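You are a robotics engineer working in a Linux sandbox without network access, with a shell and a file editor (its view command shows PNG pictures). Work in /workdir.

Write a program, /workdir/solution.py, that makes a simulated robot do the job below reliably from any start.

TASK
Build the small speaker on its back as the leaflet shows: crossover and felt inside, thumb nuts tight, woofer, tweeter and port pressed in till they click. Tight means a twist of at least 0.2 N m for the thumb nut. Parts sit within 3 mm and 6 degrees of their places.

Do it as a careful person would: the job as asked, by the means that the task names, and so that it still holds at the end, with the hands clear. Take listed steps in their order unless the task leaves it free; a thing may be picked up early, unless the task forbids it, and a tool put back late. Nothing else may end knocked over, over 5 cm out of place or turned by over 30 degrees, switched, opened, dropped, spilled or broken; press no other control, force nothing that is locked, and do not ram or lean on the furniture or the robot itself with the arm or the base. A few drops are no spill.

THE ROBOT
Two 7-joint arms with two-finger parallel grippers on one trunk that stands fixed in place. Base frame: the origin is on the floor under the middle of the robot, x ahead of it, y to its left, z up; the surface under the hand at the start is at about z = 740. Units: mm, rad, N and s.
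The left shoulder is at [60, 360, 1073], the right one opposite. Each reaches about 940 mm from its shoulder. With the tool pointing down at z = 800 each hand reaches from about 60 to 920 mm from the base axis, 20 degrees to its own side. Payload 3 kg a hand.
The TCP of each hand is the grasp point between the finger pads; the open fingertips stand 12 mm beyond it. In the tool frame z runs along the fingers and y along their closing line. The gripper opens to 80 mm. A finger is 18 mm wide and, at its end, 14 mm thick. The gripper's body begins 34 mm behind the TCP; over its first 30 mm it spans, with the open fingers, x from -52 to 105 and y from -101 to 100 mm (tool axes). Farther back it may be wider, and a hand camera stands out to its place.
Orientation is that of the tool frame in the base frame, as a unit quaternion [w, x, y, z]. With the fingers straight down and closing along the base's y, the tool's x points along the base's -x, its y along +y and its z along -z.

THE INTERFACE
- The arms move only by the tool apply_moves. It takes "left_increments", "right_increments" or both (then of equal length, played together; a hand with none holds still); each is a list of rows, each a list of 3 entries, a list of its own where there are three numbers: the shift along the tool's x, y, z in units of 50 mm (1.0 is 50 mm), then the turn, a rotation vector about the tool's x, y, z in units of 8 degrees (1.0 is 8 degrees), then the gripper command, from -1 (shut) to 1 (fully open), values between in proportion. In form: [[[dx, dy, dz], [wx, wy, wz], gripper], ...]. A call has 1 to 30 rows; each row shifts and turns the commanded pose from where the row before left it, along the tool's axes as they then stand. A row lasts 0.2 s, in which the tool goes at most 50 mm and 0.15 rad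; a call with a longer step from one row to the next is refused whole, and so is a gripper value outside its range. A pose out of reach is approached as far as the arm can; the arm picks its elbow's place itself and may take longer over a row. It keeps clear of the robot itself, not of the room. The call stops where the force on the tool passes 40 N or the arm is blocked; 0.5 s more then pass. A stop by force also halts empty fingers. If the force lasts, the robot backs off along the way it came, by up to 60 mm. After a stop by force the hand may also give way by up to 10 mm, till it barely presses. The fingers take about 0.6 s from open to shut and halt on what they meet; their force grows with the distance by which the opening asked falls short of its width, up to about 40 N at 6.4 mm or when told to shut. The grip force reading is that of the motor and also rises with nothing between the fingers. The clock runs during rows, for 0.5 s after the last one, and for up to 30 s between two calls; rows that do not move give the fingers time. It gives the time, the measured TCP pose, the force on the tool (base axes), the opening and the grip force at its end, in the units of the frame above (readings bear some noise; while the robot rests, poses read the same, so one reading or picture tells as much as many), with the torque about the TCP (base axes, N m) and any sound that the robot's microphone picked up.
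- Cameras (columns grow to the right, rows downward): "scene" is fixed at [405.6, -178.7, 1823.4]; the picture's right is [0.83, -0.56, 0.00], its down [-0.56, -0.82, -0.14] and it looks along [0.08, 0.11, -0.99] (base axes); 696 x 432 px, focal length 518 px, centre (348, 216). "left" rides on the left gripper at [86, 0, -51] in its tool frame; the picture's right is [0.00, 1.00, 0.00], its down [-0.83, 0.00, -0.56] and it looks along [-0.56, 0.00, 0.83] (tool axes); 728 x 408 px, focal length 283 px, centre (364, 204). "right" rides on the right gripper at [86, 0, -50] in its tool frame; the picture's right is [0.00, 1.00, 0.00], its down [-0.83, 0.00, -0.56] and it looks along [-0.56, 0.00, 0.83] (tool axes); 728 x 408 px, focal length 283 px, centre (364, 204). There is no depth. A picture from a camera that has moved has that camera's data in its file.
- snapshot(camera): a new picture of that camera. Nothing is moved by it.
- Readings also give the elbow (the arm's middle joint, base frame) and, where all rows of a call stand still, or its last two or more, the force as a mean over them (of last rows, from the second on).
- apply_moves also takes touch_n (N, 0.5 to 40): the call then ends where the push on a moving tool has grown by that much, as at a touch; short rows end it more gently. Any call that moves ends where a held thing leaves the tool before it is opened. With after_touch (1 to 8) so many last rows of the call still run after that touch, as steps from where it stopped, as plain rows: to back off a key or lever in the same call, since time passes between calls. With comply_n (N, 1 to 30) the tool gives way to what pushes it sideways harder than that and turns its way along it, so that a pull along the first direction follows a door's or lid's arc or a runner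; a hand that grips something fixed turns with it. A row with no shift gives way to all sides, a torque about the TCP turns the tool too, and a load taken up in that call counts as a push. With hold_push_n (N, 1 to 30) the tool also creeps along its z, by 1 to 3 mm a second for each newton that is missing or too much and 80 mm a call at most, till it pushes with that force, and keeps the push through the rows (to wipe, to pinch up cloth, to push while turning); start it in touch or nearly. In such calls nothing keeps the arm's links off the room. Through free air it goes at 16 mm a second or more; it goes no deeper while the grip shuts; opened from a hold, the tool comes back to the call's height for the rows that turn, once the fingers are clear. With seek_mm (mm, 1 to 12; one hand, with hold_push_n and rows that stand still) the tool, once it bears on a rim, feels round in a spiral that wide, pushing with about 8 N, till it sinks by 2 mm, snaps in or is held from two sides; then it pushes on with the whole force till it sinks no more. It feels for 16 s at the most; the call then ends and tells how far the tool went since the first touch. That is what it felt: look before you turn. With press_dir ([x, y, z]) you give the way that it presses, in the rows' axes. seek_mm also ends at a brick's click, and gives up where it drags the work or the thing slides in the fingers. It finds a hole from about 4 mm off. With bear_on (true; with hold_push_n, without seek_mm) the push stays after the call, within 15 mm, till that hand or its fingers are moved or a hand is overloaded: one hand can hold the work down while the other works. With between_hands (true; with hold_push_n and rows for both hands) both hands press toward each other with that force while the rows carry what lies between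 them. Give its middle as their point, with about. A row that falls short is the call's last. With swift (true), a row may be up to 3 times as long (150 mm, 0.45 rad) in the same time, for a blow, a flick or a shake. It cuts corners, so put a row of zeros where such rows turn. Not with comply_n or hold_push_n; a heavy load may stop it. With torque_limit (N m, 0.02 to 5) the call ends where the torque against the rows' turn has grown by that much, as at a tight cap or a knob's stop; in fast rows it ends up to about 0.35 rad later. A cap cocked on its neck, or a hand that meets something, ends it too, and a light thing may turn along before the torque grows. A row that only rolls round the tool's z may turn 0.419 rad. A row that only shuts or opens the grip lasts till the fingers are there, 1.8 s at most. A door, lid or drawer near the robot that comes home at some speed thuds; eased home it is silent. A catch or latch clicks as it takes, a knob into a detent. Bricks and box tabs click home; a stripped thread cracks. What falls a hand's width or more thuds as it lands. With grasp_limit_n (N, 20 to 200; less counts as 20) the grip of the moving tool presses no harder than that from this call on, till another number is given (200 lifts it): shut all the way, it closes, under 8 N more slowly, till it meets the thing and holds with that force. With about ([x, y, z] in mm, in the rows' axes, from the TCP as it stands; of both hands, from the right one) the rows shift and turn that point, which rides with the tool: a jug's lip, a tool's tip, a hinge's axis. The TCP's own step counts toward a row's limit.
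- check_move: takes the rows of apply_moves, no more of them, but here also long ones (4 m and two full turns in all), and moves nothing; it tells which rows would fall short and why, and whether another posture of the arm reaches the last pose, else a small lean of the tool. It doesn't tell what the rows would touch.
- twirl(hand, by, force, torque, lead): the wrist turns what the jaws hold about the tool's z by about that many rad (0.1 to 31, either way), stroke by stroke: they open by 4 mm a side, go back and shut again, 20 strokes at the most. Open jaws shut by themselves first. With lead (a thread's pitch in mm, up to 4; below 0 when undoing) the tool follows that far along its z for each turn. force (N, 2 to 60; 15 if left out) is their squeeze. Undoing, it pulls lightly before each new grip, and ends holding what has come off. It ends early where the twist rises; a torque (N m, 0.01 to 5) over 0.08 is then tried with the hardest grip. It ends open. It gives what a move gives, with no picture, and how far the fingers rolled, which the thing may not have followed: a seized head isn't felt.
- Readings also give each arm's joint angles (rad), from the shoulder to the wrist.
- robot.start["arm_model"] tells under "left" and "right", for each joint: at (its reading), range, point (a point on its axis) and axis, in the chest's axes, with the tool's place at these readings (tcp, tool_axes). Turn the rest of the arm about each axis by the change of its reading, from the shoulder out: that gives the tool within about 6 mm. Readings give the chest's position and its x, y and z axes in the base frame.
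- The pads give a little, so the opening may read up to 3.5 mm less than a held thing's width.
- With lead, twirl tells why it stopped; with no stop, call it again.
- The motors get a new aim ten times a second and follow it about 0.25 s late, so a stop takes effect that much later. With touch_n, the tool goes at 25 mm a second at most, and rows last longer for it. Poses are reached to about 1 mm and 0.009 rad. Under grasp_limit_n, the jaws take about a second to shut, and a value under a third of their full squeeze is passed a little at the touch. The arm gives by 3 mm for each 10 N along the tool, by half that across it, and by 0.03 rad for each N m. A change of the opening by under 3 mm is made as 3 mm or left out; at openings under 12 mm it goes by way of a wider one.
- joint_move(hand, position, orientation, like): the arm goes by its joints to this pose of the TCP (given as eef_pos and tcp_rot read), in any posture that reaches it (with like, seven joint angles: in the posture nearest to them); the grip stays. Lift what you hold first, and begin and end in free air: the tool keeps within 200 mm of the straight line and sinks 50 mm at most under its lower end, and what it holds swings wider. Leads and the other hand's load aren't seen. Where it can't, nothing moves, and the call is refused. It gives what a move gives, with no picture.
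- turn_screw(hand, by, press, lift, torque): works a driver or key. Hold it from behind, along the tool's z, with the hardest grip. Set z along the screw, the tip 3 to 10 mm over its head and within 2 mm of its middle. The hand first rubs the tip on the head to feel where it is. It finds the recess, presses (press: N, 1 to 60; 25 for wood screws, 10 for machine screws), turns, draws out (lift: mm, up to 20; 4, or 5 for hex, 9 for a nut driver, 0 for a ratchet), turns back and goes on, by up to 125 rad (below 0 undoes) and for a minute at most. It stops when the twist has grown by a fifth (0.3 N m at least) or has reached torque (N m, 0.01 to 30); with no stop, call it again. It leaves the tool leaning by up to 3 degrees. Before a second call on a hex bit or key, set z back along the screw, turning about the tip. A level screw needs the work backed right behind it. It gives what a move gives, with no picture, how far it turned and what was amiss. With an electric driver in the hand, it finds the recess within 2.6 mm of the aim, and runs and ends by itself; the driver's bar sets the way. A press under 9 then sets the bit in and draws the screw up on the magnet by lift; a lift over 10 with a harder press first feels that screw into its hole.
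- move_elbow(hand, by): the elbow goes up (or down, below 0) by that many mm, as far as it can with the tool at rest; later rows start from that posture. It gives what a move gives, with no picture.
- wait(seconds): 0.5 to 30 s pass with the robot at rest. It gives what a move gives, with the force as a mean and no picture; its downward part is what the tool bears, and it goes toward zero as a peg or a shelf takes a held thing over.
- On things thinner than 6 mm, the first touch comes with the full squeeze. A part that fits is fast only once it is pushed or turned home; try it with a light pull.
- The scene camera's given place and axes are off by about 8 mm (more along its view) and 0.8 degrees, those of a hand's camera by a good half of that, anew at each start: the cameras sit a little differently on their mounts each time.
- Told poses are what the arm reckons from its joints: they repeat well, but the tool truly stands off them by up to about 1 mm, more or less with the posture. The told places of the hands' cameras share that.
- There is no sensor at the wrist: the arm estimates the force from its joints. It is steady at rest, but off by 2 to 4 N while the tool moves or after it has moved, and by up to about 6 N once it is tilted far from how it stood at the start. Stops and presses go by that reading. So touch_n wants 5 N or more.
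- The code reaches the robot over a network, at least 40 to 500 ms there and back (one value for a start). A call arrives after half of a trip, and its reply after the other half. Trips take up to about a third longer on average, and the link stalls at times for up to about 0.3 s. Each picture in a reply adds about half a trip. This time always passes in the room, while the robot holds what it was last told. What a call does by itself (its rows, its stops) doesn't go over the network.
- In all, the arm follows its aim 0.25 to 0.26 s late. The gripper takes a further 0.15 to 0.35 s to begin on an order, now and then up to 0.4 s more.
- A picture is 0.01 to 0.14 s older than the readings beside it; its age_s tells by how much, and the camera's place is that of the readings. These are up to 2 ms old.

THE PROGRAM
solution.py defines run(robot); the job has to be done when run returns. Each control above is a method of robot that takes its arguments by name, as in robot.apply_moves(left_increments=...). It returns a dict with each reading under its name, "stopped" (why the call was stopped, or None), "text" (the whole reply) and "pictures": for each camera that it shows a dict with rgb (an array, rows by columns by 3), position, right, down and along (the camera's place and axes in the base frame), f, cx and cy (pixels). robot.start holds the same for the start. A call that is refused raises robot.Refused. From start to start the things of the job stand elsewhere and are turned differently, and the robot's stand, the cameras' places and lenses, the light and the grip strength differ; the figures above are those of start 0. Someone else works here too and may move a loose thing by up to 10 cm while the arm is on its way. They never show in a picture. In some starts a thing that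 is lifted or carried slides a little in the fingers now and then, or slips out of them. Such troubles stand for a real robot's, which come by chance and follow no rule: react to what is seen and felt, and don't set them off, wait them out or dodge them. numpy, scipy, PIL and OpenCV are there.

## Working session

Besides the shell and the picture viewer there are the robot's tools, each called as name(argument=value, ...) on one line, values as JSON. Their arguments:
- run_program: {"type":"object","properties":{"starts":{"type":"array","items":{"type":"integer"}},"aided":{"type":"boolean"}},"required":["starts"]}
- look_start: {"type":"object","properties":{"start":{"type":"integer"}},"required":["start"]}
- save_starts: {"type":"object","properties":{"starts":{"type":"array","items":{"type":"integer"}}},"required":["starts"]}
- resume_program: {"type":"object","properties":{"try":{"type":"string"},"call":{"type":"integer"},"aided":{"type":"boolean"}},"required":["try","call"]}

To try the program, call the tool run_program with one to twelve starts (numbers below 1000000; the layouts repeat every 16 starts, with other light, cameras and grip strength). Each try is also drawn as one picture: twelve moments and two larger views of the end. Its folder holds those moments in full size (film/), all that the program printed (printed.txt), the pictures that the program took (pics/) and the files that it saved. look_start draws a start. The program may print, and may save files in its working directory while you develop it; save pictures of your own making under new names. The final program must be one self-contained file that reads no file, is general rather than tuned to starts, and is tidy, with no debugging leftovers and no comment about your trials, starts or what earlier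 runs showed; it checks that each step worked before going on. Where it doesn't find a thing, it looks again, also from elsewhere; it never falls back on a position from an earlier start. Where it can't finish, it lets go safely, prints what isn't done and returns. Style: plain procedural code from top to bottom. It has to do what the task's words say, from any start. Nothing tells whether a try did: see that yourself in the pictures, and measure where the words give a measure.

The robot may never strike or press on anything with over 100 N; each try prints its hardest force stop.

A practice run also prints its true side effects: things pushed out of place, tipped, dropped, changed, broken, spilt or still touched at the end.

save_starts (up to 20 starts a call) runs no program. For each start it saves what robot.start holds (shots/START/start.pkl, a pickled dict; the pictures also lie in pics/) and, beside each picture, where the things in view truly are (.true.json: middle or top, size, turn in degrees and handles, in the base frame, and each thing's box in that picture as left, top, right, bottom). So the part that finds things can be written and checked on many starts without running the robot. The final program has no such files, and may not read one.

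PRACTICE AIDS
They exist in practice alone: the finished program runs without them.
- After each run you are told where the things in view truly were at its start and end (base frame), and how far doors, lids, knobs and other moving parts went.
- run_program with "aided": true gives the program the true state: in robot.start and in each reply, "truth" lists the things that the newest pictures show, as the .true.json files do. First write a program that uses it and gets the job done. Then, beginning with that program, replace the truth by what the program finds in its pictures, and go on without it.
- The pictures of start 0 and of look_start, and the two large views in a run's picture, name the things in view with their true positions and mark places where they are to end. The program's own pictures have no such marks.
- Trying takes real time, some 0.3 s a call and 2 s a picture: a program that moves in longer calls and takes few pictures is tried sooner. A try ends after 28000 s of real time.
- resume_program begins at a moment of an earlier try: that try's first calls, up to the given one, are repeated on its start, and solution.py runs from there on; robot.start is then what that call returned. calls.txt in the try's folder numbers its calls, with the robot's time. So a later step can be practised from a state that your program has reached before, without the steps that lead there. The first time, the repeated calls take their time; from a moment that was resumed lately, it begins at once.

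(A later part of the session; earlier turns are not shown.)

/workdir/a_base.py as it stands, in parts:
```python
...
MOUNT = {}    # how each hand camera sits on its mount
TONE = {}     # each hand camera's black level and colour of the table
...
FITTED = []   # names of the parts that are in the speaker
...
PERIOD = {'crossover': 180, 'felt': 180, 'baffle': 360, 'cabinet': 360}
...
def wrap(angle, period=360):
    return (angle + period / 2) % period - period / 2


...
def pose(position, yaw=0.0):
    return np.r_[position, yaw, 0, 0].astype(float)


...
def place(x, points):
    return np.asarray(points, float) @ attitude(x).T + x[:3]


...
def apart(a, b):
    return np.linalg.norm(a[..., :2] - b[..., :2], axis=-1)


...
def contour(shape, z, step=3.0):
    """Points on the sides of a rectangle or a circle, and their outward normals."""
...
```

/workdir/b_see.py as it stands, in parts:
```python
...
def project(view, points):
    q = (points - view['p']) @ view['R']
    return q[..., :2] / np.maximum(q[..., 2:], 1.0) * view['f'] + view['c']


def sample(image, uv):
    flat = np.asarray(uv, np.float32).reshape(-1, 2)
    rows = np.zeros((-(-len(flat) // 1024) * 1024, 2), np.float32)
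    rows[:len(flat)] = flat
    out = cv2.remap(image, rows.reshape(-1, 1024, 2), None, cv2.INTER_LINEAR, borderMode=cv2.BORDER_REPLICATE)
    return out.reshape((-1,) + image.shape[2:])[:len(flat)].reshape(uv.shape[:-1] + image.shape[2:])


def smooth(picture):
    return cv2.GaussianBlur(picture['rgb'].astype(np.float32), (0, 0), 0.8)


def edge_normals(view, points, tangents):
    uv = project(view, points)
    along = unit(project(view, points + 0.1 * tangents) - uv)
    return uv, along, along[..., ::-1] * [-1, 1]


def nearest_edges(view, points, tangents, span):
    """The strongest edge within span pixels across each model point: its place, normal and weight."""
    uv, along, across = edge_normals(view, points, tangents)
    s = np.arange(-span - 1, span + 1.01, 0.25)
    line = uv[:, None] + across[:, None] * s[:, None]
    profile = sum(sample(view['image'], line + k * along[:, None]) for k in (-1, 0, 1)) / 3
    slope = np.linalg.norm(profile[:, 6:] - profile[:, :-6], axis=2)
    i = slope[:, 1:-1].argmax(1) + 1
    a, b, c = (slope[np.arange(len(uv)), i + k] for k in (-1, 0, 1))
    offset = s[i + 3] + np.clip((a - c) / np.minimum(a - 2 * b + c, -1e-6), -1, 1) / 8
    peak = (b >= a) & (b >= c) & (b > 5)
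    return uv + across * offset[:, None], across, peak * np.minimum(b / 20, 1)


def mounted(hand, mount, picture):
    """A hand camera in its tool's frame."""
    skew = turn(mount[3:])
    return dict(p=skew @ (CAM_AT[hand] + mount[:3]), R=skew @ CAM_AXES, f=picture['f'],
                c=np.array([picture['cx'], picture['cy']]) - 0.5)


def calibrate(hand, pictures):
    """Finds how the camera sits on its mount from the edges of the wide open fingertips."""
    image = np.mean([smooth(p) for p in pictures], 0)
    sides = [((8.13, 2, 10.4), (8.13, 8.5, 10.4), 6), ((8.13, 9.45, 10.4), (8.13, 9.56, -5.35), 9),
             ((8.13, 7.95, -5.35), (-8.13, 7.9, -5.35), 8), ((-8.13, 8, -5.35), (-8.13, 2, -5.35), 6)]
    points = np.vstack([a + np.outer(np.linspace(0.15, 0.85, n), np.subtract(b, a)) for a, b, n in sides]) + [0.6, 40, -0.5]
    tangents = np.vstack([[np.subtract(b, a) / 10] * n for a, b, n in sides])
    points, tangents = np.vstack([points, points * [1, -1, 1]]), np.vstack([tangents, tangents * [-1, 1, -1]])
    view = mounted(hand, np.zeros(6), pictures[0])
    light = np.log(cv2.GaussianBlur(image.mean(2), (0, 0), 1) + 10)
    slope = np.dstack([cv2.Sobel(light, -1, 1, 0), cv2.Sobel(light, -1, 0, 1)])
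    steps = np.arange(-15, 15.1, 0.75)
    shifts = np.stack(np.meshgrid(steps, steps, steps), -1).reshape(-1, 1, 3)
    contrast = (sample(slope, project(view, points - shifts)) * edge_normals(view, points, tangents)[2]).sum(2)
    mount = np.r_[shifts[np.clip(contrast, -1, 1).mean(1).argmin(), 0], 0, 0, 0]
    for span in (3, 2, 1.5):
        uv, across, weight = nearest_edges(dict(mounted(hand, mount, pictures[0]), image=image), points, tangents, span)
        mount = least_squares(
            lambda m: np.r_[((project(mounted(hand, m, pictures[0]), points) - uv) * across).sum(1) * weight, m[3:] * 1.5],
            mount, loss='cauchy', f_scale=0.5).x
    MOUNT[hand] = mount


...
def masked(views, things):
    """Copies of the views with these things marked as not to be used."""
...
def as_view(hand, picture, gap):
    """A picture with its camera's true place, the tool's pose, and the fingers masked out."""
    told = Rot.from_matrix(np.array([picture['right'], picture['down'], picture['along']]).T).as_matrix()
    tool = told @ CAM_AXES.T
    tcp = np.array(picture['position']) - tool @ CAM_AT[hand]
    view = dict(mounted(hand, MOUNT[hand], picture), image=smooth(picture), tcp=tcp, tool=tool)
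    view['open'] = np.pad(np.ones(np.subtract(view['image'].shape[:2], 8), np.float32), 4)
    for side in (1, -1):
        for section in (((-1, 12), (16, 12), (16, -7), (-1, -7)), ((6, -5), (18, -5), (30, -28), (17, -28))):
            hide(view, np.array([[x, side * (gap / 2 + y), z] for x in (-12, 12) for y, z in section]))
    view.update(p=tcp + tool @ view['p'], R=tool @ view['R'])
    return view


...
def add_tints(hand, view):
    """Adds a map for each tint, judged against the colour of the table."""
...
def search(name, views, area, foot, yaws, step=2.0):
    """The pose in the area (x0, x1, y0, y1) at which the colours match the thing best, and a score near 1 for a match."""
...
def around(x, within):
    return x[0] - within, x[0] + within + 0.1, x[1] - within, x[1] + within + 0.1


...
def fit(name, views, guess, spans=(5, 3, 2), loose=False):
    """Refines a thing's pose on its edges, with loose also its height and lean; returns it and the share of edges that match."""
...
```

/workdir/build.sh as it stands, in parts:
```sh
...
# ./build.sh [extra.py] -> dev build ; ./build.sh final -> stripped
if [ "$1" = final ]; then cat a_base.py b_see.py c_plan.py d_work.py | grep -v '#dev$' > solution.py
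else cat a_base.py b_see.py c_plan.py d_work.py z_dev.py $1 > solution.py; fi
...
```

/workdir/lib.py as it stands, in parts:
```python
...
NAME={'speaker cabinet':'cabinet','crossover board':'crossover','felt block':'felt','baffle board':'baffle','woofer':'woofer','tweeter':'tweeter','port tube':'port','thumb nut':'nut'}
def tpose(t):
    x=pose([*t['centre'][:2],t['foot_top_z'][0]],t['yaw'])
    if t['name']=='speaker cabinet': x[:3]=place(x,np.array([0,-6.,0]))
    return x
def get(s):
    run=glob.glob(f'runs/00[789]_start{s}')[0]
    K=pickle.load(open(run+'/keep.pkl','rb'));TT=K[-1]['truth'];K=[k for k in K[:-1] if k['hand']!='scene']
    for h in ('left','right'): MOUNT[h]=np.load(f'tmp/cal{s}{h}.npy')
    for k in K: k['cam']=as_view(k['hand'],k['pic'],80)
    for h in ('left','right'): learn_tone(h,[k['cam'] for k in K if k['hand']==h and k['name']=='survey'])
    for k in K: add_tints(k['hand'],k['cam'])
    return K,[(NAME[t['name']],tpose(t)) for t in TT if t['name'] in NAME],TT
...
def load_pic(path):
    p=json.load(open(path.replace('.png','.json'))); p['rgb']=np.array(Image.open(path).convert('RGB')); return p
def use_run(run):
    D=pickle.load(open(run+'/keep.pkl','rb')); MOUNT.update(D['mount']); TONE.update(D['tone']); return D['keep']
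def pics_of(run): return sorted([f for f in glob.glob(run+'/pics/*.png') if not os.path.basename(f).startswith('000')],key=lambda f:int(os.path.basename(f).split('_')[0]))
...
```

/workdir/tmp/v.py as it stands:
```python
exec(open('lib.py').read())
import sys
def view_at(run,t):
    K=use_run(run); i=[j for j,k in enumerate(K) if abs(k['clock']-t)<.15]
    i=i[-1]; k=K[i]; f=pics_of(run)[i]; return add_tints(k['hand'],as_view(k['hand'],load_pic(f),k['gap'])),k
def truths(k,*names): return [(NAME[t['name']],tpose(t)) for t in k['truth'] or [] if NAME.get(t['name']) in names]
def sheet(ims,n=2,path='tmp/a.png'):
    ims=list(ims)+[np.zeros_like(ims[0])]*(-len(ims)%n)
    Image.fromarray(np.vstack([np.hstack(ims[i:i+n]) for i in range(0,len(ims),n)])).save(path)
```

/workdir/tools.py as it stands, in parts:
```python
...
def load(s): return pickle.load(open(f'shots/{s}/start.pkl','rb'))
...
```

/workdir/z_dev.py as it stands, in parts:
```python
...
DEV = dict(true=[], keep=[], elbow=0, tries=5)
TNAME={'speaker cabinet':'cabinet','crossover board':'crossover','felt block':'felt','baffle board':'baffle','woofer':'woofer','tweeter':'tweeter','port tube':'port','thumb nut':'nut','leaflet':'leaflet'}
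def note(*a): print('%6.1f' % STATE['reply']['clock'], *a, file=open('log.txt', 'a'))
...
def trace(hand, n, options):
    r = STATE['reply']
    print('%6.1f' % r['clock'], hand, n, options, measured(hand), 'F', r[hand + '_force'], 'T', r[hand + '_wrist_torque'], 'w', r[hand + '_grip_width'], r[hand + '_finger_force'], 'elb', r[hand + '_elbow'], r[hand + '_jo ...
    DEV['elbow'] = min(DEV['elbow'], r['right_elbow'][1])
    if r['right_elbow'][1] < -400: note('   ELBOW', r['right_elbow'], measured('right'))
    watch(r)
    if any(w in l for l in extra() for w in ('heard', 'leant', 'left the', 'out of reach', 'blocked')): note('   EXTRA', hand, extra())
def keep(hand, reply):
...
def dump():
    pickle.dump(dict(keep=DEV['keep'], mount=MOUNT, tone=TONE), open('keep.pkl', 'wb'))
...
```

```bash
cd /workdir && cat > tmp/a2.py <<'E'
import re,glob,numpy as np
np.set_printoptions(precision=1,suppress=True,linewidth=200)
def vec(s): return np.array([float(v) for v in s.replace(',',' ').split()])
for run in sorted(glob.glob('runs/028_start*')):
    L=open(run+'/log.txt').read().split('\n'); T=open(run+'/trace.txt').read().split('\n')
    for i,l in enumerate(L):
        if 'set in' in l and 'in hand nut' in ' '.join(L[max(0,i-6):i]):
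            h=[x for x in L[i-6:i] if 'in hand nut' in x][-1]; b=[x for x in L[i-6:i] if 'find baffle' in x][-1]
            t=float(l.split()[0]); tr=[x for x in T if x and abs(float(x.split()[0])-t)<.05][0]
            eh=vec(re.search(r'err \[(.*?)\]',h).group(1)); eb=vec(re.search(r'err \[(.*?)\]',b).group(1))
            pic=[x for x in L[i-8:i] if ' pic ' in x][-1]; at=vec(re.search(r'\[(.*?)\]',pic).group(1))
            m=vec(re.search(r'\} \[(.*?)\]',tr).group(1))
            print(run[-2:],t,'inhand',eh[:3],'moved',vec(re.search(r'moved \[(.*?)\]',h).group(1))[:2],'baffle',eb,'dguess',vec(re.search(r'guess \[(.*?)\]',b).group(1)),'meas-at',(m-at)[:2],'above %.1f'%float(l.split()[4]), re.search('score.*? err',b).group(0))
E
python tmp/a2.py
```

```text
48 415.8 inhand [-0.3  1.2 -0.8] moved [ 0.1 -0.1] baffle [ 0.7  0.1  0.5 -0.3] dguess [-0.1  0.2  0.   0. ] meas-at [0.3 0.6] above 5.2 score 0.59 match 0.62 err
48 632.4 inhand [-0.  -0.  -0.1] moved [-0.  -0.1] baffle [-0.1 -0.8  0.5 -0.6] dguess [-0.4 -0.7  0.   0. ] meas-at [-0.6 -0.3] above -0.2 score 0.27 match 0.63 err
48 790.6 inhand [-0.1  0.   0.2] moved [-0.   0.1] baffle [-0.7  0.1  0.5 -0.6] dguess [-0.1  0.1  0.  -0.2] meas-at [0.4 0.3] above 4.4 score 0.51 match 0.68 err
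48 973.6 inhand [-0.3  0.3 -0. ] moved [ 0.  -0.1] baffle [0.2 0.  0.5 0.3] dguess [-0.6  0.7  0.  -0.1] meas-at [-0.8  0.7] above 0.0 score 0.49 match 0.69 err
49 205.5 inhand [ 0.2 -0.1  0.2] moved [-0. -0.] baffle [ 0.9 -1.2  0.5  0.5] dguess [ 1.8 -0.4  0.   0.2] meas-at [ 1.3 -0.4] above 5.9 score 0.65 match 0.62 err
51 325.9 inhand [-0.3  0.5 -0.6] moved [ 0. -0.] baffle [-0.3  0.7  0.5 -0. ] dguess [ 0.1 -0.2  0.   0. ] meas-at [0.3 0.2] above -0.5 score 0.43 match 0.68 err
51 490.4 inhand [-0.8  1.2  0.2] moved [-0. -0.] baffle [-0.2  0.8  0.5 -0.4] dguess [ 1.9  1.4  0.  -0.1] meas-at [1.7 1.4] above -0.5 score 0.59 match 0.81 err
51 630.8 inhand [-0.6  0.5 -0.3] moved [ 0.1 -0. ] baffle [-1.  -0.2  0.5 -0.2] dguess [-0.7 -0.8  0.  -0.7] meas-at [-0.8  0.7] above 0.2 score 0.43 match 0.62 err
51 778.7 inhand [ 0.  -0.1  0.5] moved [ 0.  -0.1] baffle [ 0.1  0.6  0.5 -0.3] dguess [-0.7 -2.1  0.  -1.1] meas-at [-1.1 -2.5] above 6.0 score 0.51 match 0.61 err
57 587.0 inhand [ 0.7 -1.  -0.2] moved [-0.  -0.1] baffle [ 1.9 -1.5  0.5 -0.9] dguess [ 2.3 -1.2  0.  -0.1] meas-at [ 2.1 -2.2] above 5.6 score 0.58 match 0.47 err
57 759.0 inhand [ 0.7 -1.8  1.1] moved [ 0.  -0.1] baffle [ 0.5 -1.3  0.5 -0.4] dguess [ 0.   0.7  0.  -1.3] meas-at [1.6 2.7] above 5.4 score 0.38 match 0.67 err
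57 1243.8 inhand [ 0.3 -1.9 -0.2] moved [ 0. -0.] baffle [ 0.1 -0.6  0.5  0. ] dguess [ 0.5 -0.1  0.   0.1] meas-at [ 0.6 -0.4] above -0.1 score 0.42 match 0.45 err
57 1469.0 inhand [ 1.2 -1.8 -0.1] moved [ 0. -0.] baffle [ 0.6 -1.8  0.5 -0.5] dguess [-1.4 -1.1  0.  -0.8] meas-at [-2.4  0.8] above 6.2 score 0.41 match 0.44 err
60 362.6 inhand [-0.5  0.5  0.5] moved [-0.  0.] baffle [ 1.3  1.   0.5 -0.6] dguess [0.5 2.  0.  0.5] meas-at [0.9 3. ] above 5.1 score 0.43 match 0.62 err
60 521.7 inhand [-0.6  1.1  0. ] moved [-0.  -0.1] baffle [-0.7 -0.8  0.5 -1.1] dguess [-1.7 -2.1  0.  -0.2] meas-at [-2.  -1.5] above 5.3 score 0.25 match 0.61 err
60 719.4 inhand [-0.2 -0.6  0.9] moved [ 0. -0.] baffle [-0.3  0.9  0.5  0.1] dguess [-0.1  2.5  0.   0.1] meas-at [0.2 3. ] above 0.0 score 0.50 match 0.52 err
60 877.5 inhand [0.1 0.1 0.2] moved [-0.  0.] baffle [ 0.6 -0.2  0.5 -0.9] dguess [ 0.7 -0.8  0.  -0.1] meas-at [-0.1 -0.8] above -0.1 score 0.37 match 0.41 err
61 424.6 inhand [0.  0.4 0.3] moved [ 0.1 -0.1] baffle [-1.7  2.2  0.5  1.1] dguess [-2.9  2.   0.   1.1] meas-at [-1.5  3.7] above 5.9 score 0.53 match 0.61 err
61 609.0 inhand [-0.3  1.   0.6] moved [-0.  0.] baffle [ 0.4  0.1  0.5 -0.1] dguess [ 0.8 -0.5  0.  -2.3] meas-at [2.9 1.9] above -0.2 score 0.32 match 0.82 err
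61 805.5 inhand [0.  0.3 0.2] moved [ 0.  -0.1] baffle [-0.4  0.1  0.5  0.4] dguess [0.5 1.2 0.  0.5] meas-at [0.5 2. ] above -0.5 score 0.57 match 0.62 err
61 1034.5 inhand [0.1 1.3 0.1] moved [-0.  -0.1] baffle [ 0.5  0.9  0.5 -0.5] dguess [-1.1  1.6  0.  -1.7] meas-at [-2.6  4.2] above -0.5 score 0.52 match 0.53 err
62 560.6 inhand [-0.1 -0.7  0.9] moved [-0.  0.] baffle [-0.8  1.2  0.5  0.2] dguess [-0.4  1.4  0.   0.3] meas-at [-0.7  1.4] above 5.4 score 0.56 match 0.57 err
62 800.6 inhand [-0.2 -0.8  0.2] moved [ 0.  -0.2] baffle [-0.1 -0.6  0.5 -0.2] dguess [-0.4 -0.9  0.  -1. ] meas-at [0.6 0.6] above 0.1 score 0.32 match 0.63 err
62 981.4 inhand [-0.5  0.4  0.6] moved [ 0. -0.] baffle [-0.3  0.8  0.5 -0.3] dguess [-0.3  1.9  0.  -0.6] meas-at [-0.2  1.9] above 5.6 score 0.37 match 0.56 err
62 1153.4 inhand [-0.8 -0.4  0.1] moved [0.1 0.1] baffle [-0.5  0.5  0.5 -0.1] dguess [-0.7  1.6  0.  -1.3] meas-at [-1.6  2.8] above -0.1 score 0.50 match 0.64 err
```

```bash
cd /workdir && cat > tmp/a1.py <<'E'
exec(open('tmp/v.py').read())
import re
ims=[]
for s in (48,57,60,61,62,51):
    run=f'runs/028_start{s}'
    ts=[float(l.split()[0]) for l in open(run+'/log.txt') if 'in hand nut' in l and float(re.search(r'\[(.*?)\]',l).group(1).split()[2])>800]
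    for t in ts[:2]:
        v,k=view_at(run,t); im=np.clip(v['image'],0,255).astype(np.uint8).copy()
        im=(255*(im/255.)**.7).astype(np.uint8)
        c=project(v,v['tcp']+[0,0,-25]).astype(int)
        ims.append(cv2.resize(im[c[1]-70:c[1]+50,c[0]-60:c[0]+60],None,fx=3,fy=3,interpolation=cv2.INTER_CUBIC))
sheet(ims,4)
E
python tmp/a1.py
```

```text
(no output)
```

View /workdir/tmp/a.png

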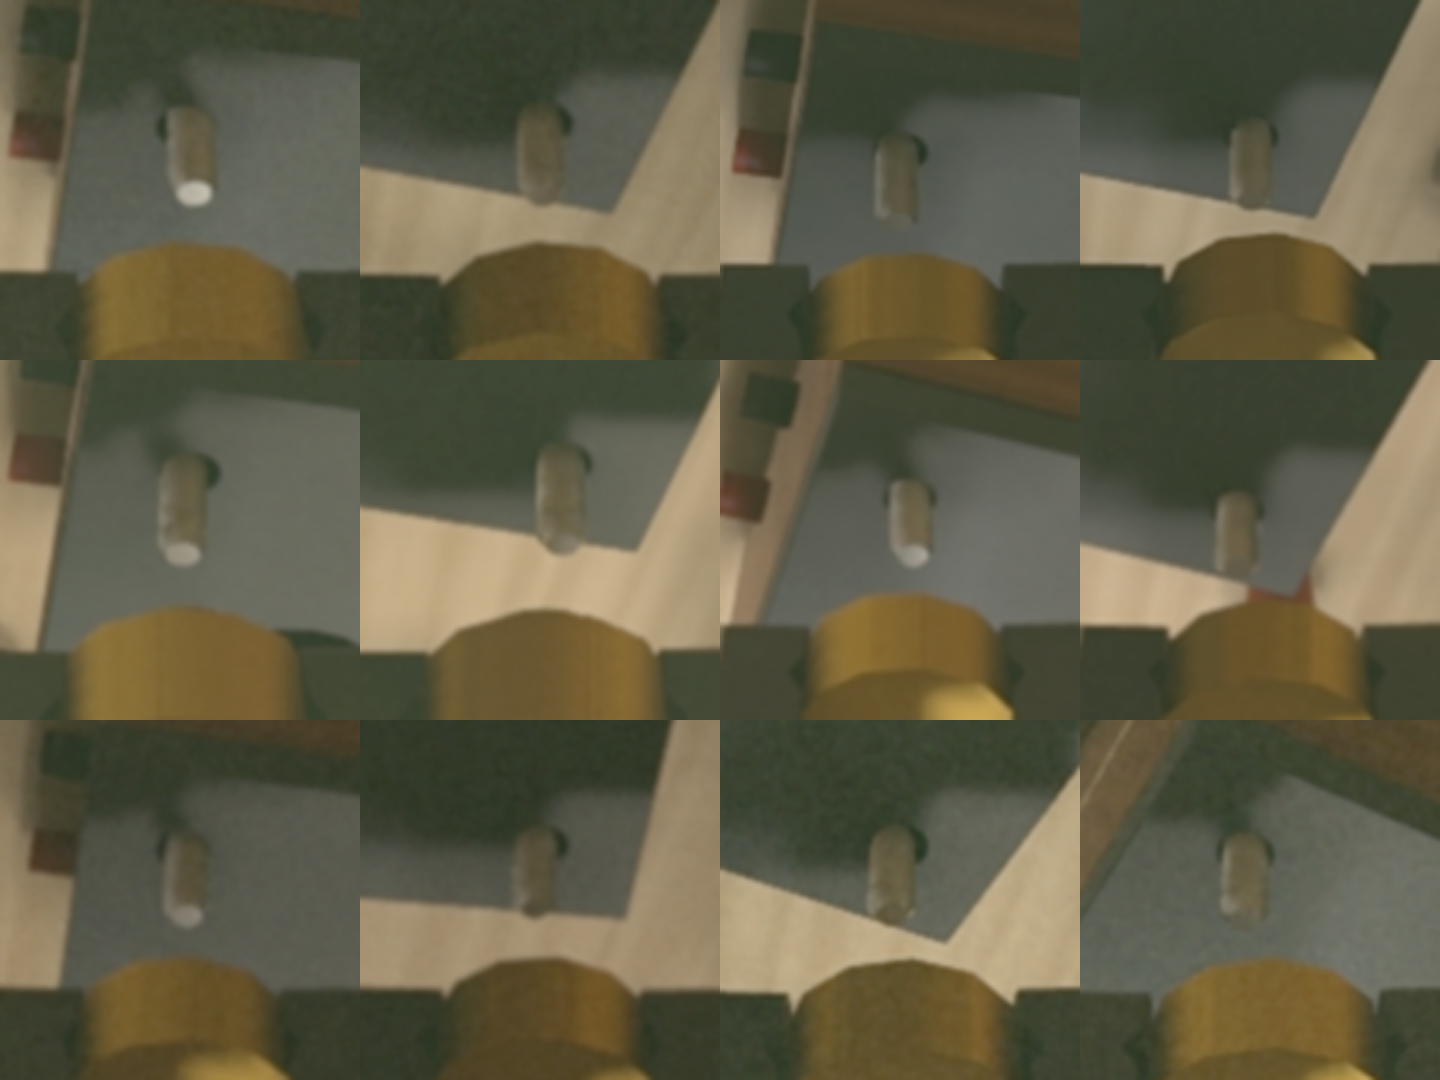

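```bash
cd /workdir && cat > tmp/ds.py <<'E'
# gathers every find / in hand case of aided runs -> tmp/cases.pkl
exec(open('tmp/v.py').read())
import re
def vec(s): return np.array([float(v) for v in s.replace(',',' ').split()])
cases=[]
for run in sorted(sum((glob.glob(g) for g in sys.argv[1:]),[])):
    K=pickle.load(open(run+'/keep.pkl','rb'))['keep']; P=pics_of(run); i=None; hand_x=None
    for l in open(run+'/log.txt'):
        w=l.split()
        if w[1]=='pic': i=int(w[2]); hand_x=None; continue
        if w[1]=='find' or w[1:3]==['in','hand']:
            kind='find' if w[1]=='find' else 'hand'; name=w[2] if kind=='find' else w[3]
            v=re.findall(r'\[(.*?)\]',l); x=vec(v[0]); g=x-vec(v[1]); g=np.r_[g,0,0][:6]
            T=[t for t in K[i]['truth'] or [] if NAME.get(t['name'])==name]
            if not T: continue
            t=min(T,key=lambda t:apart(np.array(t['centre']),g))
            cases.append(dict(run=run,pic=P[i],i=i,hand=K[i]['hand'],gap=K[i]['gap'],fitted=K[i]['fitted'],kind=kind,name=name,guess=g,true=tpose(t),tilt=t['tilt'],held=hand_x,clock=K[i]['clock'],
                 cab=[tpose(t) for t in K[i]['truth'] if t['name']=='speaker cabinet'], others=[(NAME[o['name']],tpose(o)) for o in K[i]['truth'] if o['name'] in NAME and o is not t]))
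            if kind=='hand': hand_x=(name,x)
pickle.dump(cases,open('tmp/cases.pkl','wb'))
import collections; print(collections.Counter((c['kind'],c['name']) for c in cases))
E
python tmp/ds.py 'runs/028_start*'
cat > tmp/cs.py <<'E'
exec(open('tmp/v.py').read())
CASES=pickle.load(open('tmp/cases.pkl','rb')); _run=[None]; _c={}
def case_view(c):
    if _run[0]!=c['run']: use_run(c['run']); _run[0]=c['run']
    FITTED[:]=c['fitted']
    v=add_tints(c['hand'],as_view(c['hand'],load_pic(c['pic']),c['gap']))
    if c['held']: v=masked([v],[dict(name=c['held'][0],x=c['held'][1])])[0]
    return v
E
cat > tmp/a1.py <<'E'
exec(open('tmp/cs.py').read())
for run in sorted({c['run'] for c in CASES}):
    cs=[c for c in CASES if c['run']==run and c['name']=='baffle' and c['kind']=='hand'][:2]
    for c in cs:
        v=case_view(c); im=v['image']
        g=np.linalg.norm(im[:,1:]-im[:,:-1],axis=2)*1.5; L=im[:,1:].mean(2)
        print(run[-2:], 'black',TONE['right'][0], ' '.join('L%d:%.1f/%.1f'%(a,np.median(g[(L>a)&(L<a+15)]),np.percentile(g[(L>a)&(L<a+15)],80)) for a in (10,25,40,70,110) if ((L>a)&(L<a+15)).sum()>300))
E
python tmp/a1.py
```

```text
Counter({('find', 'baffle'): 105, ('find', 'cabinet'): 69, ('find', 'nut'): 62, ('hand', 'nut'): 53, ('find', 'felt'): 26, ('hand', 'baffle'): 24, ('find', 'crossover'): 22, ('hand', 'crossover'): 18, ('hand', 'felt'): 18, ('hand', 'woofer'): 16, ('hand', 'tweeter'): 14, ('hand', 'port'): 13, ('find', 'tweeter'): 13, ('find', 'woofer'): 10, ('find', 'port'): 9})
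48 black [23.73 25.87 14.77] L10:1.7/2.7 L25:1.5/2.5 L40:1.5/2.5 L70:1.6/3.0 L110:2.2/4.7
48 black [23.73 25.87 14.77] L10:1.5/2.4 L25:1.5/2.5 L40:1.5/2.7 L70:1.8/3.4 L110:2.5/5.1
49 black [24.92 28.18 16.33] L10:2.2/3.9 L25:2.0/3.4 L40:2.0/3.5 L70:2.1/3.7 L110:2.7/4.9
49 black [24.92 28.18 16.33] L25:2.1/3.7 L40:2.1/3.7 L70:2.0/3.5 L110:2.5/4.6
51 black [23.72 27.82 15.64] L10:2.1/3.5 L25:1.9/3.3 L40:1.9/3.3 L70:2.0/3.4 L110:2.1/3.8
51 black [23.72 27.82 15.64] L25:1.9/3.2 L40:2.0/3.5 L70:2.1/3.8 L110:2.8/5.5
55 black [20.2  21.97 11.59] L10:0.5/0.9 L25:0.6/1.0 L40:0.7/1.4 L70:0.8/1.5 L110:1.7/3.4
55 black [20.2  21.97 11.59] L10:0.6/1.1 L25:0.6/0.9 L40:0.6/1.2 L70:0.8/1.5 L110:1.4/3.4
57 black [21.93 25.22 14.63] L10:0.7/1.2 L25:0.6/1.0 L40:0.7/1.2 L70:0.8/1.5 L110:1.1/7.8
57 black [21.93 25.22 14.63] L10:0.6/1.1 L25:0.6/1.0 L40:0.7/1.2 L70:1.3/2.8 L110:2.4/5.3
60 black [30.72 35.21 21.67] L25:0.8/1.4 L40:0.6/1.1 L70:0.8/1.5 L110:0.9/1.8
60 black [30.72 35.21 21.67] L25:0.8/1.4 L40:0.7/1.1 L70:0.7/1.4 L110:1.9/3.9
61 black [26.71 29.03 17.12] L25:0.6/1.0 L40:0.6/1.2 L70:0.8/1.7 L110:1.0/1.7
61 black [26.71 29.03 17.12] L10:0.6/1.0 L25:0.6/1.0 L40:0.7/1.2 L70:1.1/3.3 L110:1.5/3.4
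62 black [23.8  26.85 15.86] L10:1.3/2.3 L25:1.4/2.4 L40:1.3/2.2 L70:1.4/2.4 L110:1.5/3.0
62 black [23.8  26.85 15.86] L10:1.4/2.4 L25:1.5/2.7 L40:1.3/2.3 L70:1.9/4.1 L110:1.6/3.2
```

```bash
cd /workdir && cat > tmp/a3.py <<'E'
exec(open('tmp/cs.py').read())
import collections,time
mode=sys.argv[1]
def nearest_edges2(view, points, tangents, span):
    uv, along, across = edge_normals(view, points, tangents)
    s = np.arange(-span - 1, span + 1.01, 0.25)
    line = uv[:, None] + across[:, None] * s[:, None]
    profile = sum(sample(view['image'], line + k * along[:, None]) for k in KS) / len(KS)
    slope = np.linalg.norm(profile[:, 6:] - profile[:, :-6], axis=2)
    i = slope[:, 1:-1].argmax(1) + 1
    a, b, c = (slope[np.arange(len(uv)), i + k] for k in (-1, 0, 1))
    offset = s[i + 3] + np.clip((a - c) / np.minimum(a - 2 * b + c, -1e-6), -1, 1) / 8
    faint = A * view['grain'] + B * np.maximum(profile.mean((1, 2)) - view['black'], 0)
    return uv + across * offset[:, None], across, ((b >= a) & (b >= c)) * (b > faint) * np.minimum(b / faint / C, 1)
if mode!='old':
    A,B,C,n=map(float,mode.split(',')); KS=np.arange(-n,n+.1); nearest_edges=nearest_edges2
R=collections.defaultdict(list); rng=np.random.default_rng(0); out=[]
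for c in CASES:
    v=case_view(c); name=c['name']; im=v['image']
    v['grain']=np.percentile(np.linalg.norm(np.diff(im[::4],axis=1),axis=2),30)*1.5; v['black']=TONE[c['hand']][0].mean()
    g=c['guess']
    if c['kind']=='hand': x,m=fit(name,[v],g); sc=0; neg=fit(name,[v],g+[0,0,7,0,0,0])[1]; nsc=0
    else:
        if apart(g,c['true'])>20 or c['tilt'] not in (0,1,180) or abs(g[2]-c['true'][2])>5 and name!='cabinet': continue
        def f(g):
            yaws = g[3] + np.arange(-30, 31, 3) if name in PERIOD else [g[3]]
            rough, score = search(name, [v], around(g, 24), g[2], yaws)
            stayed, moved = fit(name, [v], g, (8, 5, 3, 2)), fit(name, [v], np.r_[rough[:4], g[4:]])
            return (*(stayed if stayed[1] > moved[1] - 0.1 else moved),score)
        x,m,sc=f(g); a=rng.uniform(0,6.3); g2=g+pose([np.cos(a),np.sin(a),0])*rng.uniform(30,70)
        x2,neg,nsc=f(g2)
        if apart(x2,g2)>22: neg=0
    d=(x-c['true'])[:4]; d[3]=wrap(d[3],180) if name in PERIOD else 0
    key=(c['kind'],name,'up' if g[2]>(800 if c['kind']=='hand' else 745) else 'tab', 'held' if c['held'] else '')
    R[key].append((np.hypot(*d[:2]),abs(d[3]),m,sc,neg,nsc)); out.append((key,c['run'][-2:],c['clock'],d,m,sc,neg,nsc))
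for k in sorted(R):
    a=np.array(R[k]); print('%-32s n%3d err %.2f max %.1f yaw %.2f max %.1f | match min %.2f p10 %.2f med %.2f score min %.2f | neg med %.2f p90 %.2f max %.2f negscore max %.2f'%(' '.join(k),len(a),a[:,0].mean(),a[:,0].max(),a[:,1].mean(),a[:,1].max(),a[:,2].min(),np.percentile(a[:,2],10),np.median(a[:,2]),a[:,3].min(),np.median(a[:,4]),np.percentile(a[:,4],90),a[:,4].max(),a[:,5].max()))
pickle.dump(out,open(f'tmp/out_{mode}.pkl','wb'))
E
(time python tmp/a3.py old > tmp/o1.txt) 2>&1 | grep real & python tmp/a3.py 2.5,0.03,3.5,2 > tmp/o2.txt; wait; cat tmp/o1.txt; echo; cat tmp/o2.txt
```

```text
real	6m21.834s
find baffle up                   n 60 err 0.84 max 2.5 yaw 0.37 max 1.2 | match min 0.46 p10 0.58 med 0.70 score min 0.30 | neg med 0.09 p90 0.21 max 0.38 negscore max 0.91
find baffle up held              n 45 err 0.92 max 2.8 yaw 0.43 max 1.2 | match min 0.41 p10 0.46 med 0.63 score min 0.25 | neg med 0.10 p90 0.25 max 0.50 negscore max 0.54
find cabinet tab                 n 43 err 0.88 max 2.2 yaw 0.42 max 1.0 | match min 0.59 p10 0.69 med 0.79 score min 0.51 | neg med 0.12 p90 0.28 max 0.56 negscore max 0.89
find cabinet tab held            n 26 err 0.96 max 2.1 yaw 0.41 max 1.1 | match min 0.22 p10 0.37 med 0.72 score min 0.28 | neg med 0.10 p90 0.28 max 0.36 negscore max 0.74
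find crossover tab               n 13 err 0.90 max 2.2 yaw 0.42 max 1.1 | match min 0.58 p10 0.65 med 0.77 score min 0.61 | neg med 0.11 p90 0.16 max 0.23 negscore max 0.88
find crossover up                n  8 err 1.04 max 2.6 yaw 0.37 max 0.7 | match min 0.73 p10 0.80 med 0.85 score min 0.90 | neg med 0.00 p90 0.37 max 0.58 negscore max 0.88
find felt tab                    n 17 err 0.79 max 1.8 yaw 0.31 max 1.4 | match min 0.68 p10 0.71 med 0.85 score min 0.15 | neg med 0.17 p90 0.27 max 0.36 negscore max 0.55
find felt up                     n  7 err 2.39 max 4.7 yaw 0.40 max 0.9 | match min 0.74 p10 0.74 med 0.74 score min 0.91 | neg med 0.21 p90 0.39 max 0.49 negscore max 1.11
find nut tab                     n 36 err 1.06 max 3.2 yaw 0.00 max 0.0 | match min 0.44 p10 0.46 med 0.75 score min 0.09 | neg med 0.06 p90 0.19 max 0.22 negscore max 0.76
find nut up                      n 26 err 0.62 max 1.2 yaw 0.00 max 0.0 | match min 0.75 p10 0.76 med 0.78 score min 0.82 | neg med 0.10 p90 0.24 max 0.59 negscore max 0.88
find port tab                    n  9 err 0.68 max 1.1 yaw 0.00 max 0.0 | match min 0.53 p10 0.55 med 0.60 score min 0.44 | neg med 0.03 p90 0.19 max 0.20 negscore max 0.64
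find tweeter tab                 n 13 err 0.78 max 1.6 yaw 0.00 max 0.0 | match min 0.38 p10 0.41 med 0.45 score min 0.83 | neg med 0.04 p90 0.14 max 0.20 negscore max 0.75
find woofer tab                  n 10 err 0.79 max 1.3 yaw 0.00 max 0.0 | match min 0.58 p10 0.74 med 0.80 score min 0.84 | neg med 0.13 p90 0.19 max 0.22 negscore max 0.41
hand baffle tab                  n 14 err 1.30 max 2.7 yaw 0.48 max 1.5 | match min 0.21 p10 0.22 med 0.30 score min 0.00 | neg med 0.14 p90 0.25 max 0.29 negscore max 0.00
hand baffle up                   n 10 err 0.85 max 1.5 yaw 0.35 max 0.7 | match min 0.34 p10 0.35 med 0.46 score min 0.00 | neg med 0.17 p90 0.21 max 0.22 negscore max 0.00
hand crossover tab               n  9 err 0.74 max 1.6 yaw 0.57 max 1.5 | match min 0.43 p10 0.48 med 0.59 score min 0.00 | neg med 0.15 p90 0.24 max 0.25 negscore max 0.00
hand crossover up                n  9 err 0.79 max 1.7 yaw 0.45 max 1.0 | match min 0.46 p10 0.50 med 0.72 score min 0.00 | neg med 0.18 p90 0.21 max 0.21 negscore max 0.00
hand felt tab                    n  9 err 0.69 max 1.4 yaw 0.25 max 0.9 | match min 0.72 p10 0.73 med 0.85 score min 0.00 | neg med 0.10 p90 0.20 max 0.23 negscore max 0.00
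hand felt up                     n  9 err 0.92 max 1.4 yaw 0.34 max 1.1 | match min 0.21 p10 0.51 med 0.79 score min 0.00 | neg med 0.13 p90 0.15 max 0.15 negscore max 0.00
hand nut tab                     n 28 err 0.85 max 1.9 yaw 0.00 max 0.0 | match min 0.57 p10 0.62 med 0.71 score min 0.00 | neg med 0.14 p90 0.22 max 0.25 negscore max 0.00
hand nut up                      n 25 err 0.81 max 2.2 yaw 0.00 max 0.0 | match min 0.60 p10 0.62 med 0.67 score min 0.00 | neg med 0.20 p90 0.27 max 0.32 negscore max 0.00
hand port tab                    n  7 err 0.59 max 1.2 yaw 0.00 max 0.0 | match min 0.32 p10 0.33 med 0.36 score min 0.00 | neg med 0.06 p90 0.12 max 0.16 negscore max 0.00
hand port up                     n  6 err 0.68 max 1.0 yaw 0.00 max 0.0 | match min 0.68 p10 0.75 med 0.83 score min 0.00 | neg med 0.22 p90 0.25 max 0.25 negscore max 0.00
hand tweeter tab                 n  8 err 1.22 max 2.8 yaw 0.00 max 0.0 | match min 0.28 p10 0.29 med 0.35 score min 0.00 | neg med 0.11 p90 0.16 max 0.17 negscore max 0.00
hand tweeter up                  n  6 err 1.10 max 2.5 yaw 0.00 max 0.0 | match min 0.31 p10 0.31 med 0.39 score min 0.00 | neg med 0.23 p90 0.28 max 0.29 negscore max 0.00
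hand woofer tab                  n  8 err 0.59 max 0.9 yaw 0.00 max 0.0 | match min 0.50 p10 0.63 med 0.70 score min 0.00 | neg med 0.28 p90 0.28 max 0.29 negscore max 0.00
hand woofer up                   n  8 err 0.84 max 1.5 yaw 0.00 max 0.0 | match min 0.50 p10 0.60 med 0.69 score min 0.00 | neg med 0.24 p90 0.31 max 0.35 negscore max 0.00

find baffle up                   n 60 err 0.84 max 2.2 yaw 0.36 max 1.2 | match min 0.65 p10 0.71 med 0.81 score min 0.30 | neg med 0.10 p90 0.21 max 0.41 negscore max 0.91
find baffle up held              n 45 err 0.91 max 2.1 yaw 0.41 max 1.2 | match min 0.45 p10 0.59 med 0.76 score min 0.25 | neg med 0.13 p90 0.27 max 0.54 negscore max 0.54
find cabinet tab                 n 43 err 0.90 max 2.2 yaw 0.41 max 1.0 | match min 0.61 p10 0.70 med 0.80 score min 0.51 | neg med 0.19 p90 0.37 max 0.58 negscore max 0.89
find cabinet tab held            n 26 err 0.97 max 2.1 yaw 0.42 max 1.2 | match min 0.47 p10 0.53 med 0.76 score min 0.28 | neg med 0.16 p90 0.36 max 1.00 negscore max 0.74
find crossover tab               n 13 err 0.78 max 1.6 yaw 0.40 max 1.0 | match min 0.69 p10 0.74 med 0.82 score min 0.61 | neg med 0.13 p90 0.22 max 0.28 negscore max 0.88
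find crossover up                n  8 err 1.05 max 2.6 yaw 0.46 max 0.7 | match min 0.85 p10 0.85 med 0.87 score min 0.90 | neg med 0.29 p90 0.40 max 0.54 negscore max 0.88
find felt tab                    n 17 err 0.78 max 1.8 yaw 0.29 max 1.1 | match min 0.77 p10 0.79 med 0.86 score min 0.15 | neg med 0.15 p90 0.34 max 0.40 negscore max 0.55
find felt up                     n  7 err 2.40 max 4.7 yaw 0.42 max 0.9 | match min 0.74 p10 0.74 med 0.76 score min 0.91 | neg med 0.28 p90 0.42 max 0.55 negscore max 1.11
find nut tab                     n 36 err 1.04 max 3.2 yaw 0.00 max 0.0 | match min 0.58 p10 0.63 med 0.78 score min 0.09 | neg med 0.09 p90 0.24 max 0.31 negscore max 0.76
find nut up                      n 26 err 0.62 max 1.2 yaw 0.00 max 0.0 | match min 0.75 p10 0.77 med 0.78 score min 0.82 | neg med 0.14 p90 0.24 max 0.59 negscore max 0.88
find port tab                    n  9 err 0.67 max 1.1 yaw 0.00 max 0.0 | match min 0.72 p10 0.72 med 0.82 score min 0.44 | neg med 0.05 p90 0.20 max 0.21 negscore max 0.64
find tweeter tab                 n 13 err 0.74 max 1.2 yaw 0.00 max 0.0 | match min 0.43 p10 0.45 med 0.58 score min 0.83 | neg med 0.17 p90 0.20 max 0.22 negscore max 0.75
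find woofer tab                  n 10 err 0.80 max 1.3 yaw 0.00 max 0.0 | match min 0.56 p10 0.74 med 0.78 score min 0.84 | neg med 0.15 p90 0.23 max 0.24 negscore max 0.41
hand baffle tab                  n 14 err 0.85 max 1.9 yaw 0.41 max 1.0 | match min 0.28 p10 0.37 med 0.49 score min 0.00 | neg med 0.23 p90 0.33 max 0.33 negscore max 0.00
hand baffle up                   n 10 err 0.77 max 1.4 yaw 0.23 max 0.5 | match min 0.38 p10 0.39 med 0.51 score min 0.00 | neg med 0.28 p90 0.36 max 0.36 negscore max 0.00
hand crossover tab               n  9 err 0.70 max 1.7 yaw 0.46 max 1.2 | match min 0.58 p10 0.60 med 0.72 score min 0.00 | neg med 0.20 p90 0.24 max 0.25 negscore max 0.00
hand crossover up                n  9 err 0.77 max 1.7 yaw 0.40 max 0.9 | match min 0.64 p10 0.65 med 0.78 score min 0.00 | neg med 0.23 p90 0.31 max 0.33 negscore max 0.00
hand felt tab                    n  9 err 0.81 max 1.4 yaw 0.29 max 0.9 | match min 0.60 p10 0.69 med 0.88 score min 0.00 | neg med 0.17 p90 0.30 max 0.30 negscore max 0.00
hand felt up                     n  9 err 0.87 max 1.4 yaw 0.32 max 0.9 | match min 0.25 p10 0.52 med 0.77 score min 0.00 | neg med 0.20 p90 0.23 max 0.25 negscore max 0.00
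hand nut tab                     n 28 err 0.84 max 1.8 yaw 0.00 max 0.0 | match min 0.64 p10 0.69 med 0.75 score min 0.00 | neg med 0.21 p90 0.29 max 0.40 negscore max 0.00
hand nut up                      n 25 err 0.81 max 2.1 yaw 0.00 max 0.0 | match min 0.62 p10 0.65 med 0.70 score min 0.00 | neg med 0.21 p90 0.28 max 0.31 negscore max 0.00
hand port tab                    n  7 err 0.46 max 1.2 yaw 0.00 max 0.0 | match min 0.48 p10 0.48 med 0.68 score min 0.00 | neg med 0.14 p90 0.41 max 0.44 negscore max 0.00
hand port up                     n  6 err 0.67 max 0.9 yaw 0.00 max 0.0 | match min 0.77 p10 0.79 med 0.84 score min 0.00 | neg med 0.28 p90 0.30 max 0.30 negscore max 0.00
hand tweeter tab                 n  8 err 0.81 max 1.3 yaw 0.00 max 0.0 | match min 0.38 p10 0.47 med 0.58 score min 0.00 | neg med 0.23 p90 0.41 max 0.41 negscore max 0.00
hand tweeter up                  n  6 err 1.02 max 2.3 yaw 0.00 max 0.0 | match min 0.31 p10 0.41 med 0.52 score min 0.00 | neg med 0.30 p90 0.41 max 0.46 negscore max 0.00
hand woofer tab                  n  8 err 0.59 max 0.9 yaw 0.00 max 0.0 | match min 0.51 p10 0.64 med 0.71 score min 0.00 | neg med 0.31 p90 0.33 max 0.35 negscore max 0.00
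hand woofer up                   n  8 err 0.84 max 1.5 yaw 0.00 max 0.0 | match min 0.50 p10 0.60 med 0.69 score min 0.00 | neg med 0.26 p90 0.38 max 0.42 negscore max 0.00
```

```bash
cd /workdir && python - <<'E'
import re
s=open('b_see.py').read()
s=s.replace('''def smooth(picture):
    return cv2.GaussianBlur(picture['rgb'].astype(np.float32), (0, 0), 0.8)
''','''def smoothed(pictures):
    """The mean of some pictures, and for each pixel the faintest step that is more than grain or shading."""
    image = cv2.GaussianBlur(np.mean([p['rgb'] for p in pictures], 0, np.float32), (0, 0), 0.8)
    grain = np.percentile(np.linalg.norm(np.diff(image[::4], axis=1), axis=2), 30)
    light = cv2.blur(image.mean(2), (5, 5))
    return dict(image=image, faint=3.75 * grain + 0.03 * (light - light.min()) + 0.1)
''')
s=s.replace('''for k in (-1, 0, 1)) / 3
    slope''','''for k in range(-2, 3)) / 5
    slope''')
s=s.replace('''    peak = (b >= a) & (b >= c) & (b > 5)
    return uv + across * offset[:, None], across, peak * np.minimum(b / 20, 1)''','''    strength = b / sample(view['faint'], uv)
    return uv + across * offset[:, None], across, ((b >= a) & (b >= c) & (strength > 1)) * np.minimum(strength / 3.5, 1)''')
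s=s.replace("    image = np.mean([smooth(p) for p in pictures], 0)\n","    mean = smoothed(pictures)\n")
s=s.replace("np.log(cv2.GaussianBlur(image.mean(2), (0, 0), 1) + 10)","np.log(cv2.GaussianBlur(mean['image'].mean(2), (0, 0), 1) + 10)")
s=s.replace("dict(mounted(hand, mount, pictures[0]), image=image)","dict(mounted(hand, mount, pictures[0]), **mean)")
s=s.replace("image=smooth(picture), tcp=tcp, tool=tool)","tcp=tcp, tool=tool, **smoothed([picture]))")
open('b_see.py','w').write(s)
E
cat > tmp/a1.py <<'E'
exec(open('tmp/cs.py').read())
for run in sorted({c['run'] for c in CASES}):
    K=use_run(run); P=pics_of(run); old=dict(MOUNT)
    calibrate('left',[load_pic(p) for p in P[:2]]); calibrate('right',[load_pic(p) for p in P[2:6]])
    print(run[-2:],MOUNT['left']-old['left'],MOUNT['right']-old['right'])
ims=[]
for c in CASES:
    if c['name']=='felt' and c['kind']=='find' and c['guess'][2]>745 and apart(c['guess'],c['true'])<10:
        v=case_view(c); im=(255*(np.clip(v['image'],0,255)/255.)**.7).astype(np.uint8)
        u=project(v,c['true'][:3]+[0,0,13]).astype(int); S=3
        big=cv2.resize(im,None,fx=S,fy=S,interpolation=cv2.INTER_CUBIC)
        for z,col in ((1.2,(255,0,255)),(24.6,(0,255,0))):
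            for p in project(v,place(c['true'],contour((0,0,27.2,32.2,0),z,8)[0])): cv2.circle(big,tuple(((p+.5)*S).astype(int)),1,col,-1)
        ims.append(big[(u[1]-60)*S:(u[1]+60)*S,(u[0]-60)*S:(u[0]+60)*S])
sheet(ims,4)
E
python tmp/a1.py
```

```text
48 [-0.   -0.01 -0.   -0.01 -0.03 -0.02] [-0.   -0.01  0.   -0.01 -0.02 -0.01]
49 [ 0.   -0.01 -0.   -0.01  0.   -0.02] [ 0.01  0.01 -0.    0.01 -0.    0.01]
51 [-0.    0.   -0.    0.    0.01  0.  ] [ 0.   -0.    0.   -0.01 -0.   -0.01]
55 [ 0.    0.   -0.    0.   -0.01  0.  ] [-0.  0.  0.  0. -0.  0.]
57 [-0.   -0.    0.   -0.01 -0.01 -0.01] [-0.   -0.02  0.   -0.01 -0.01 -0.02]
60 [-0.01  0.    0.    0.01 -0.01  0.01] [-0.    0.01  0.01  0.02  0.01  0.02]
61 [ 0.01 -0.   -0.01 -0.   -0.   -0.  ] [ 0.01 -0.   -0.   -0.01 -0.   -0.01]
62 [-0.    0.   -0.    0.    0.01  0.01] [ 0.   -0.01  0.   -0.01 -0.11 -0.02]
```

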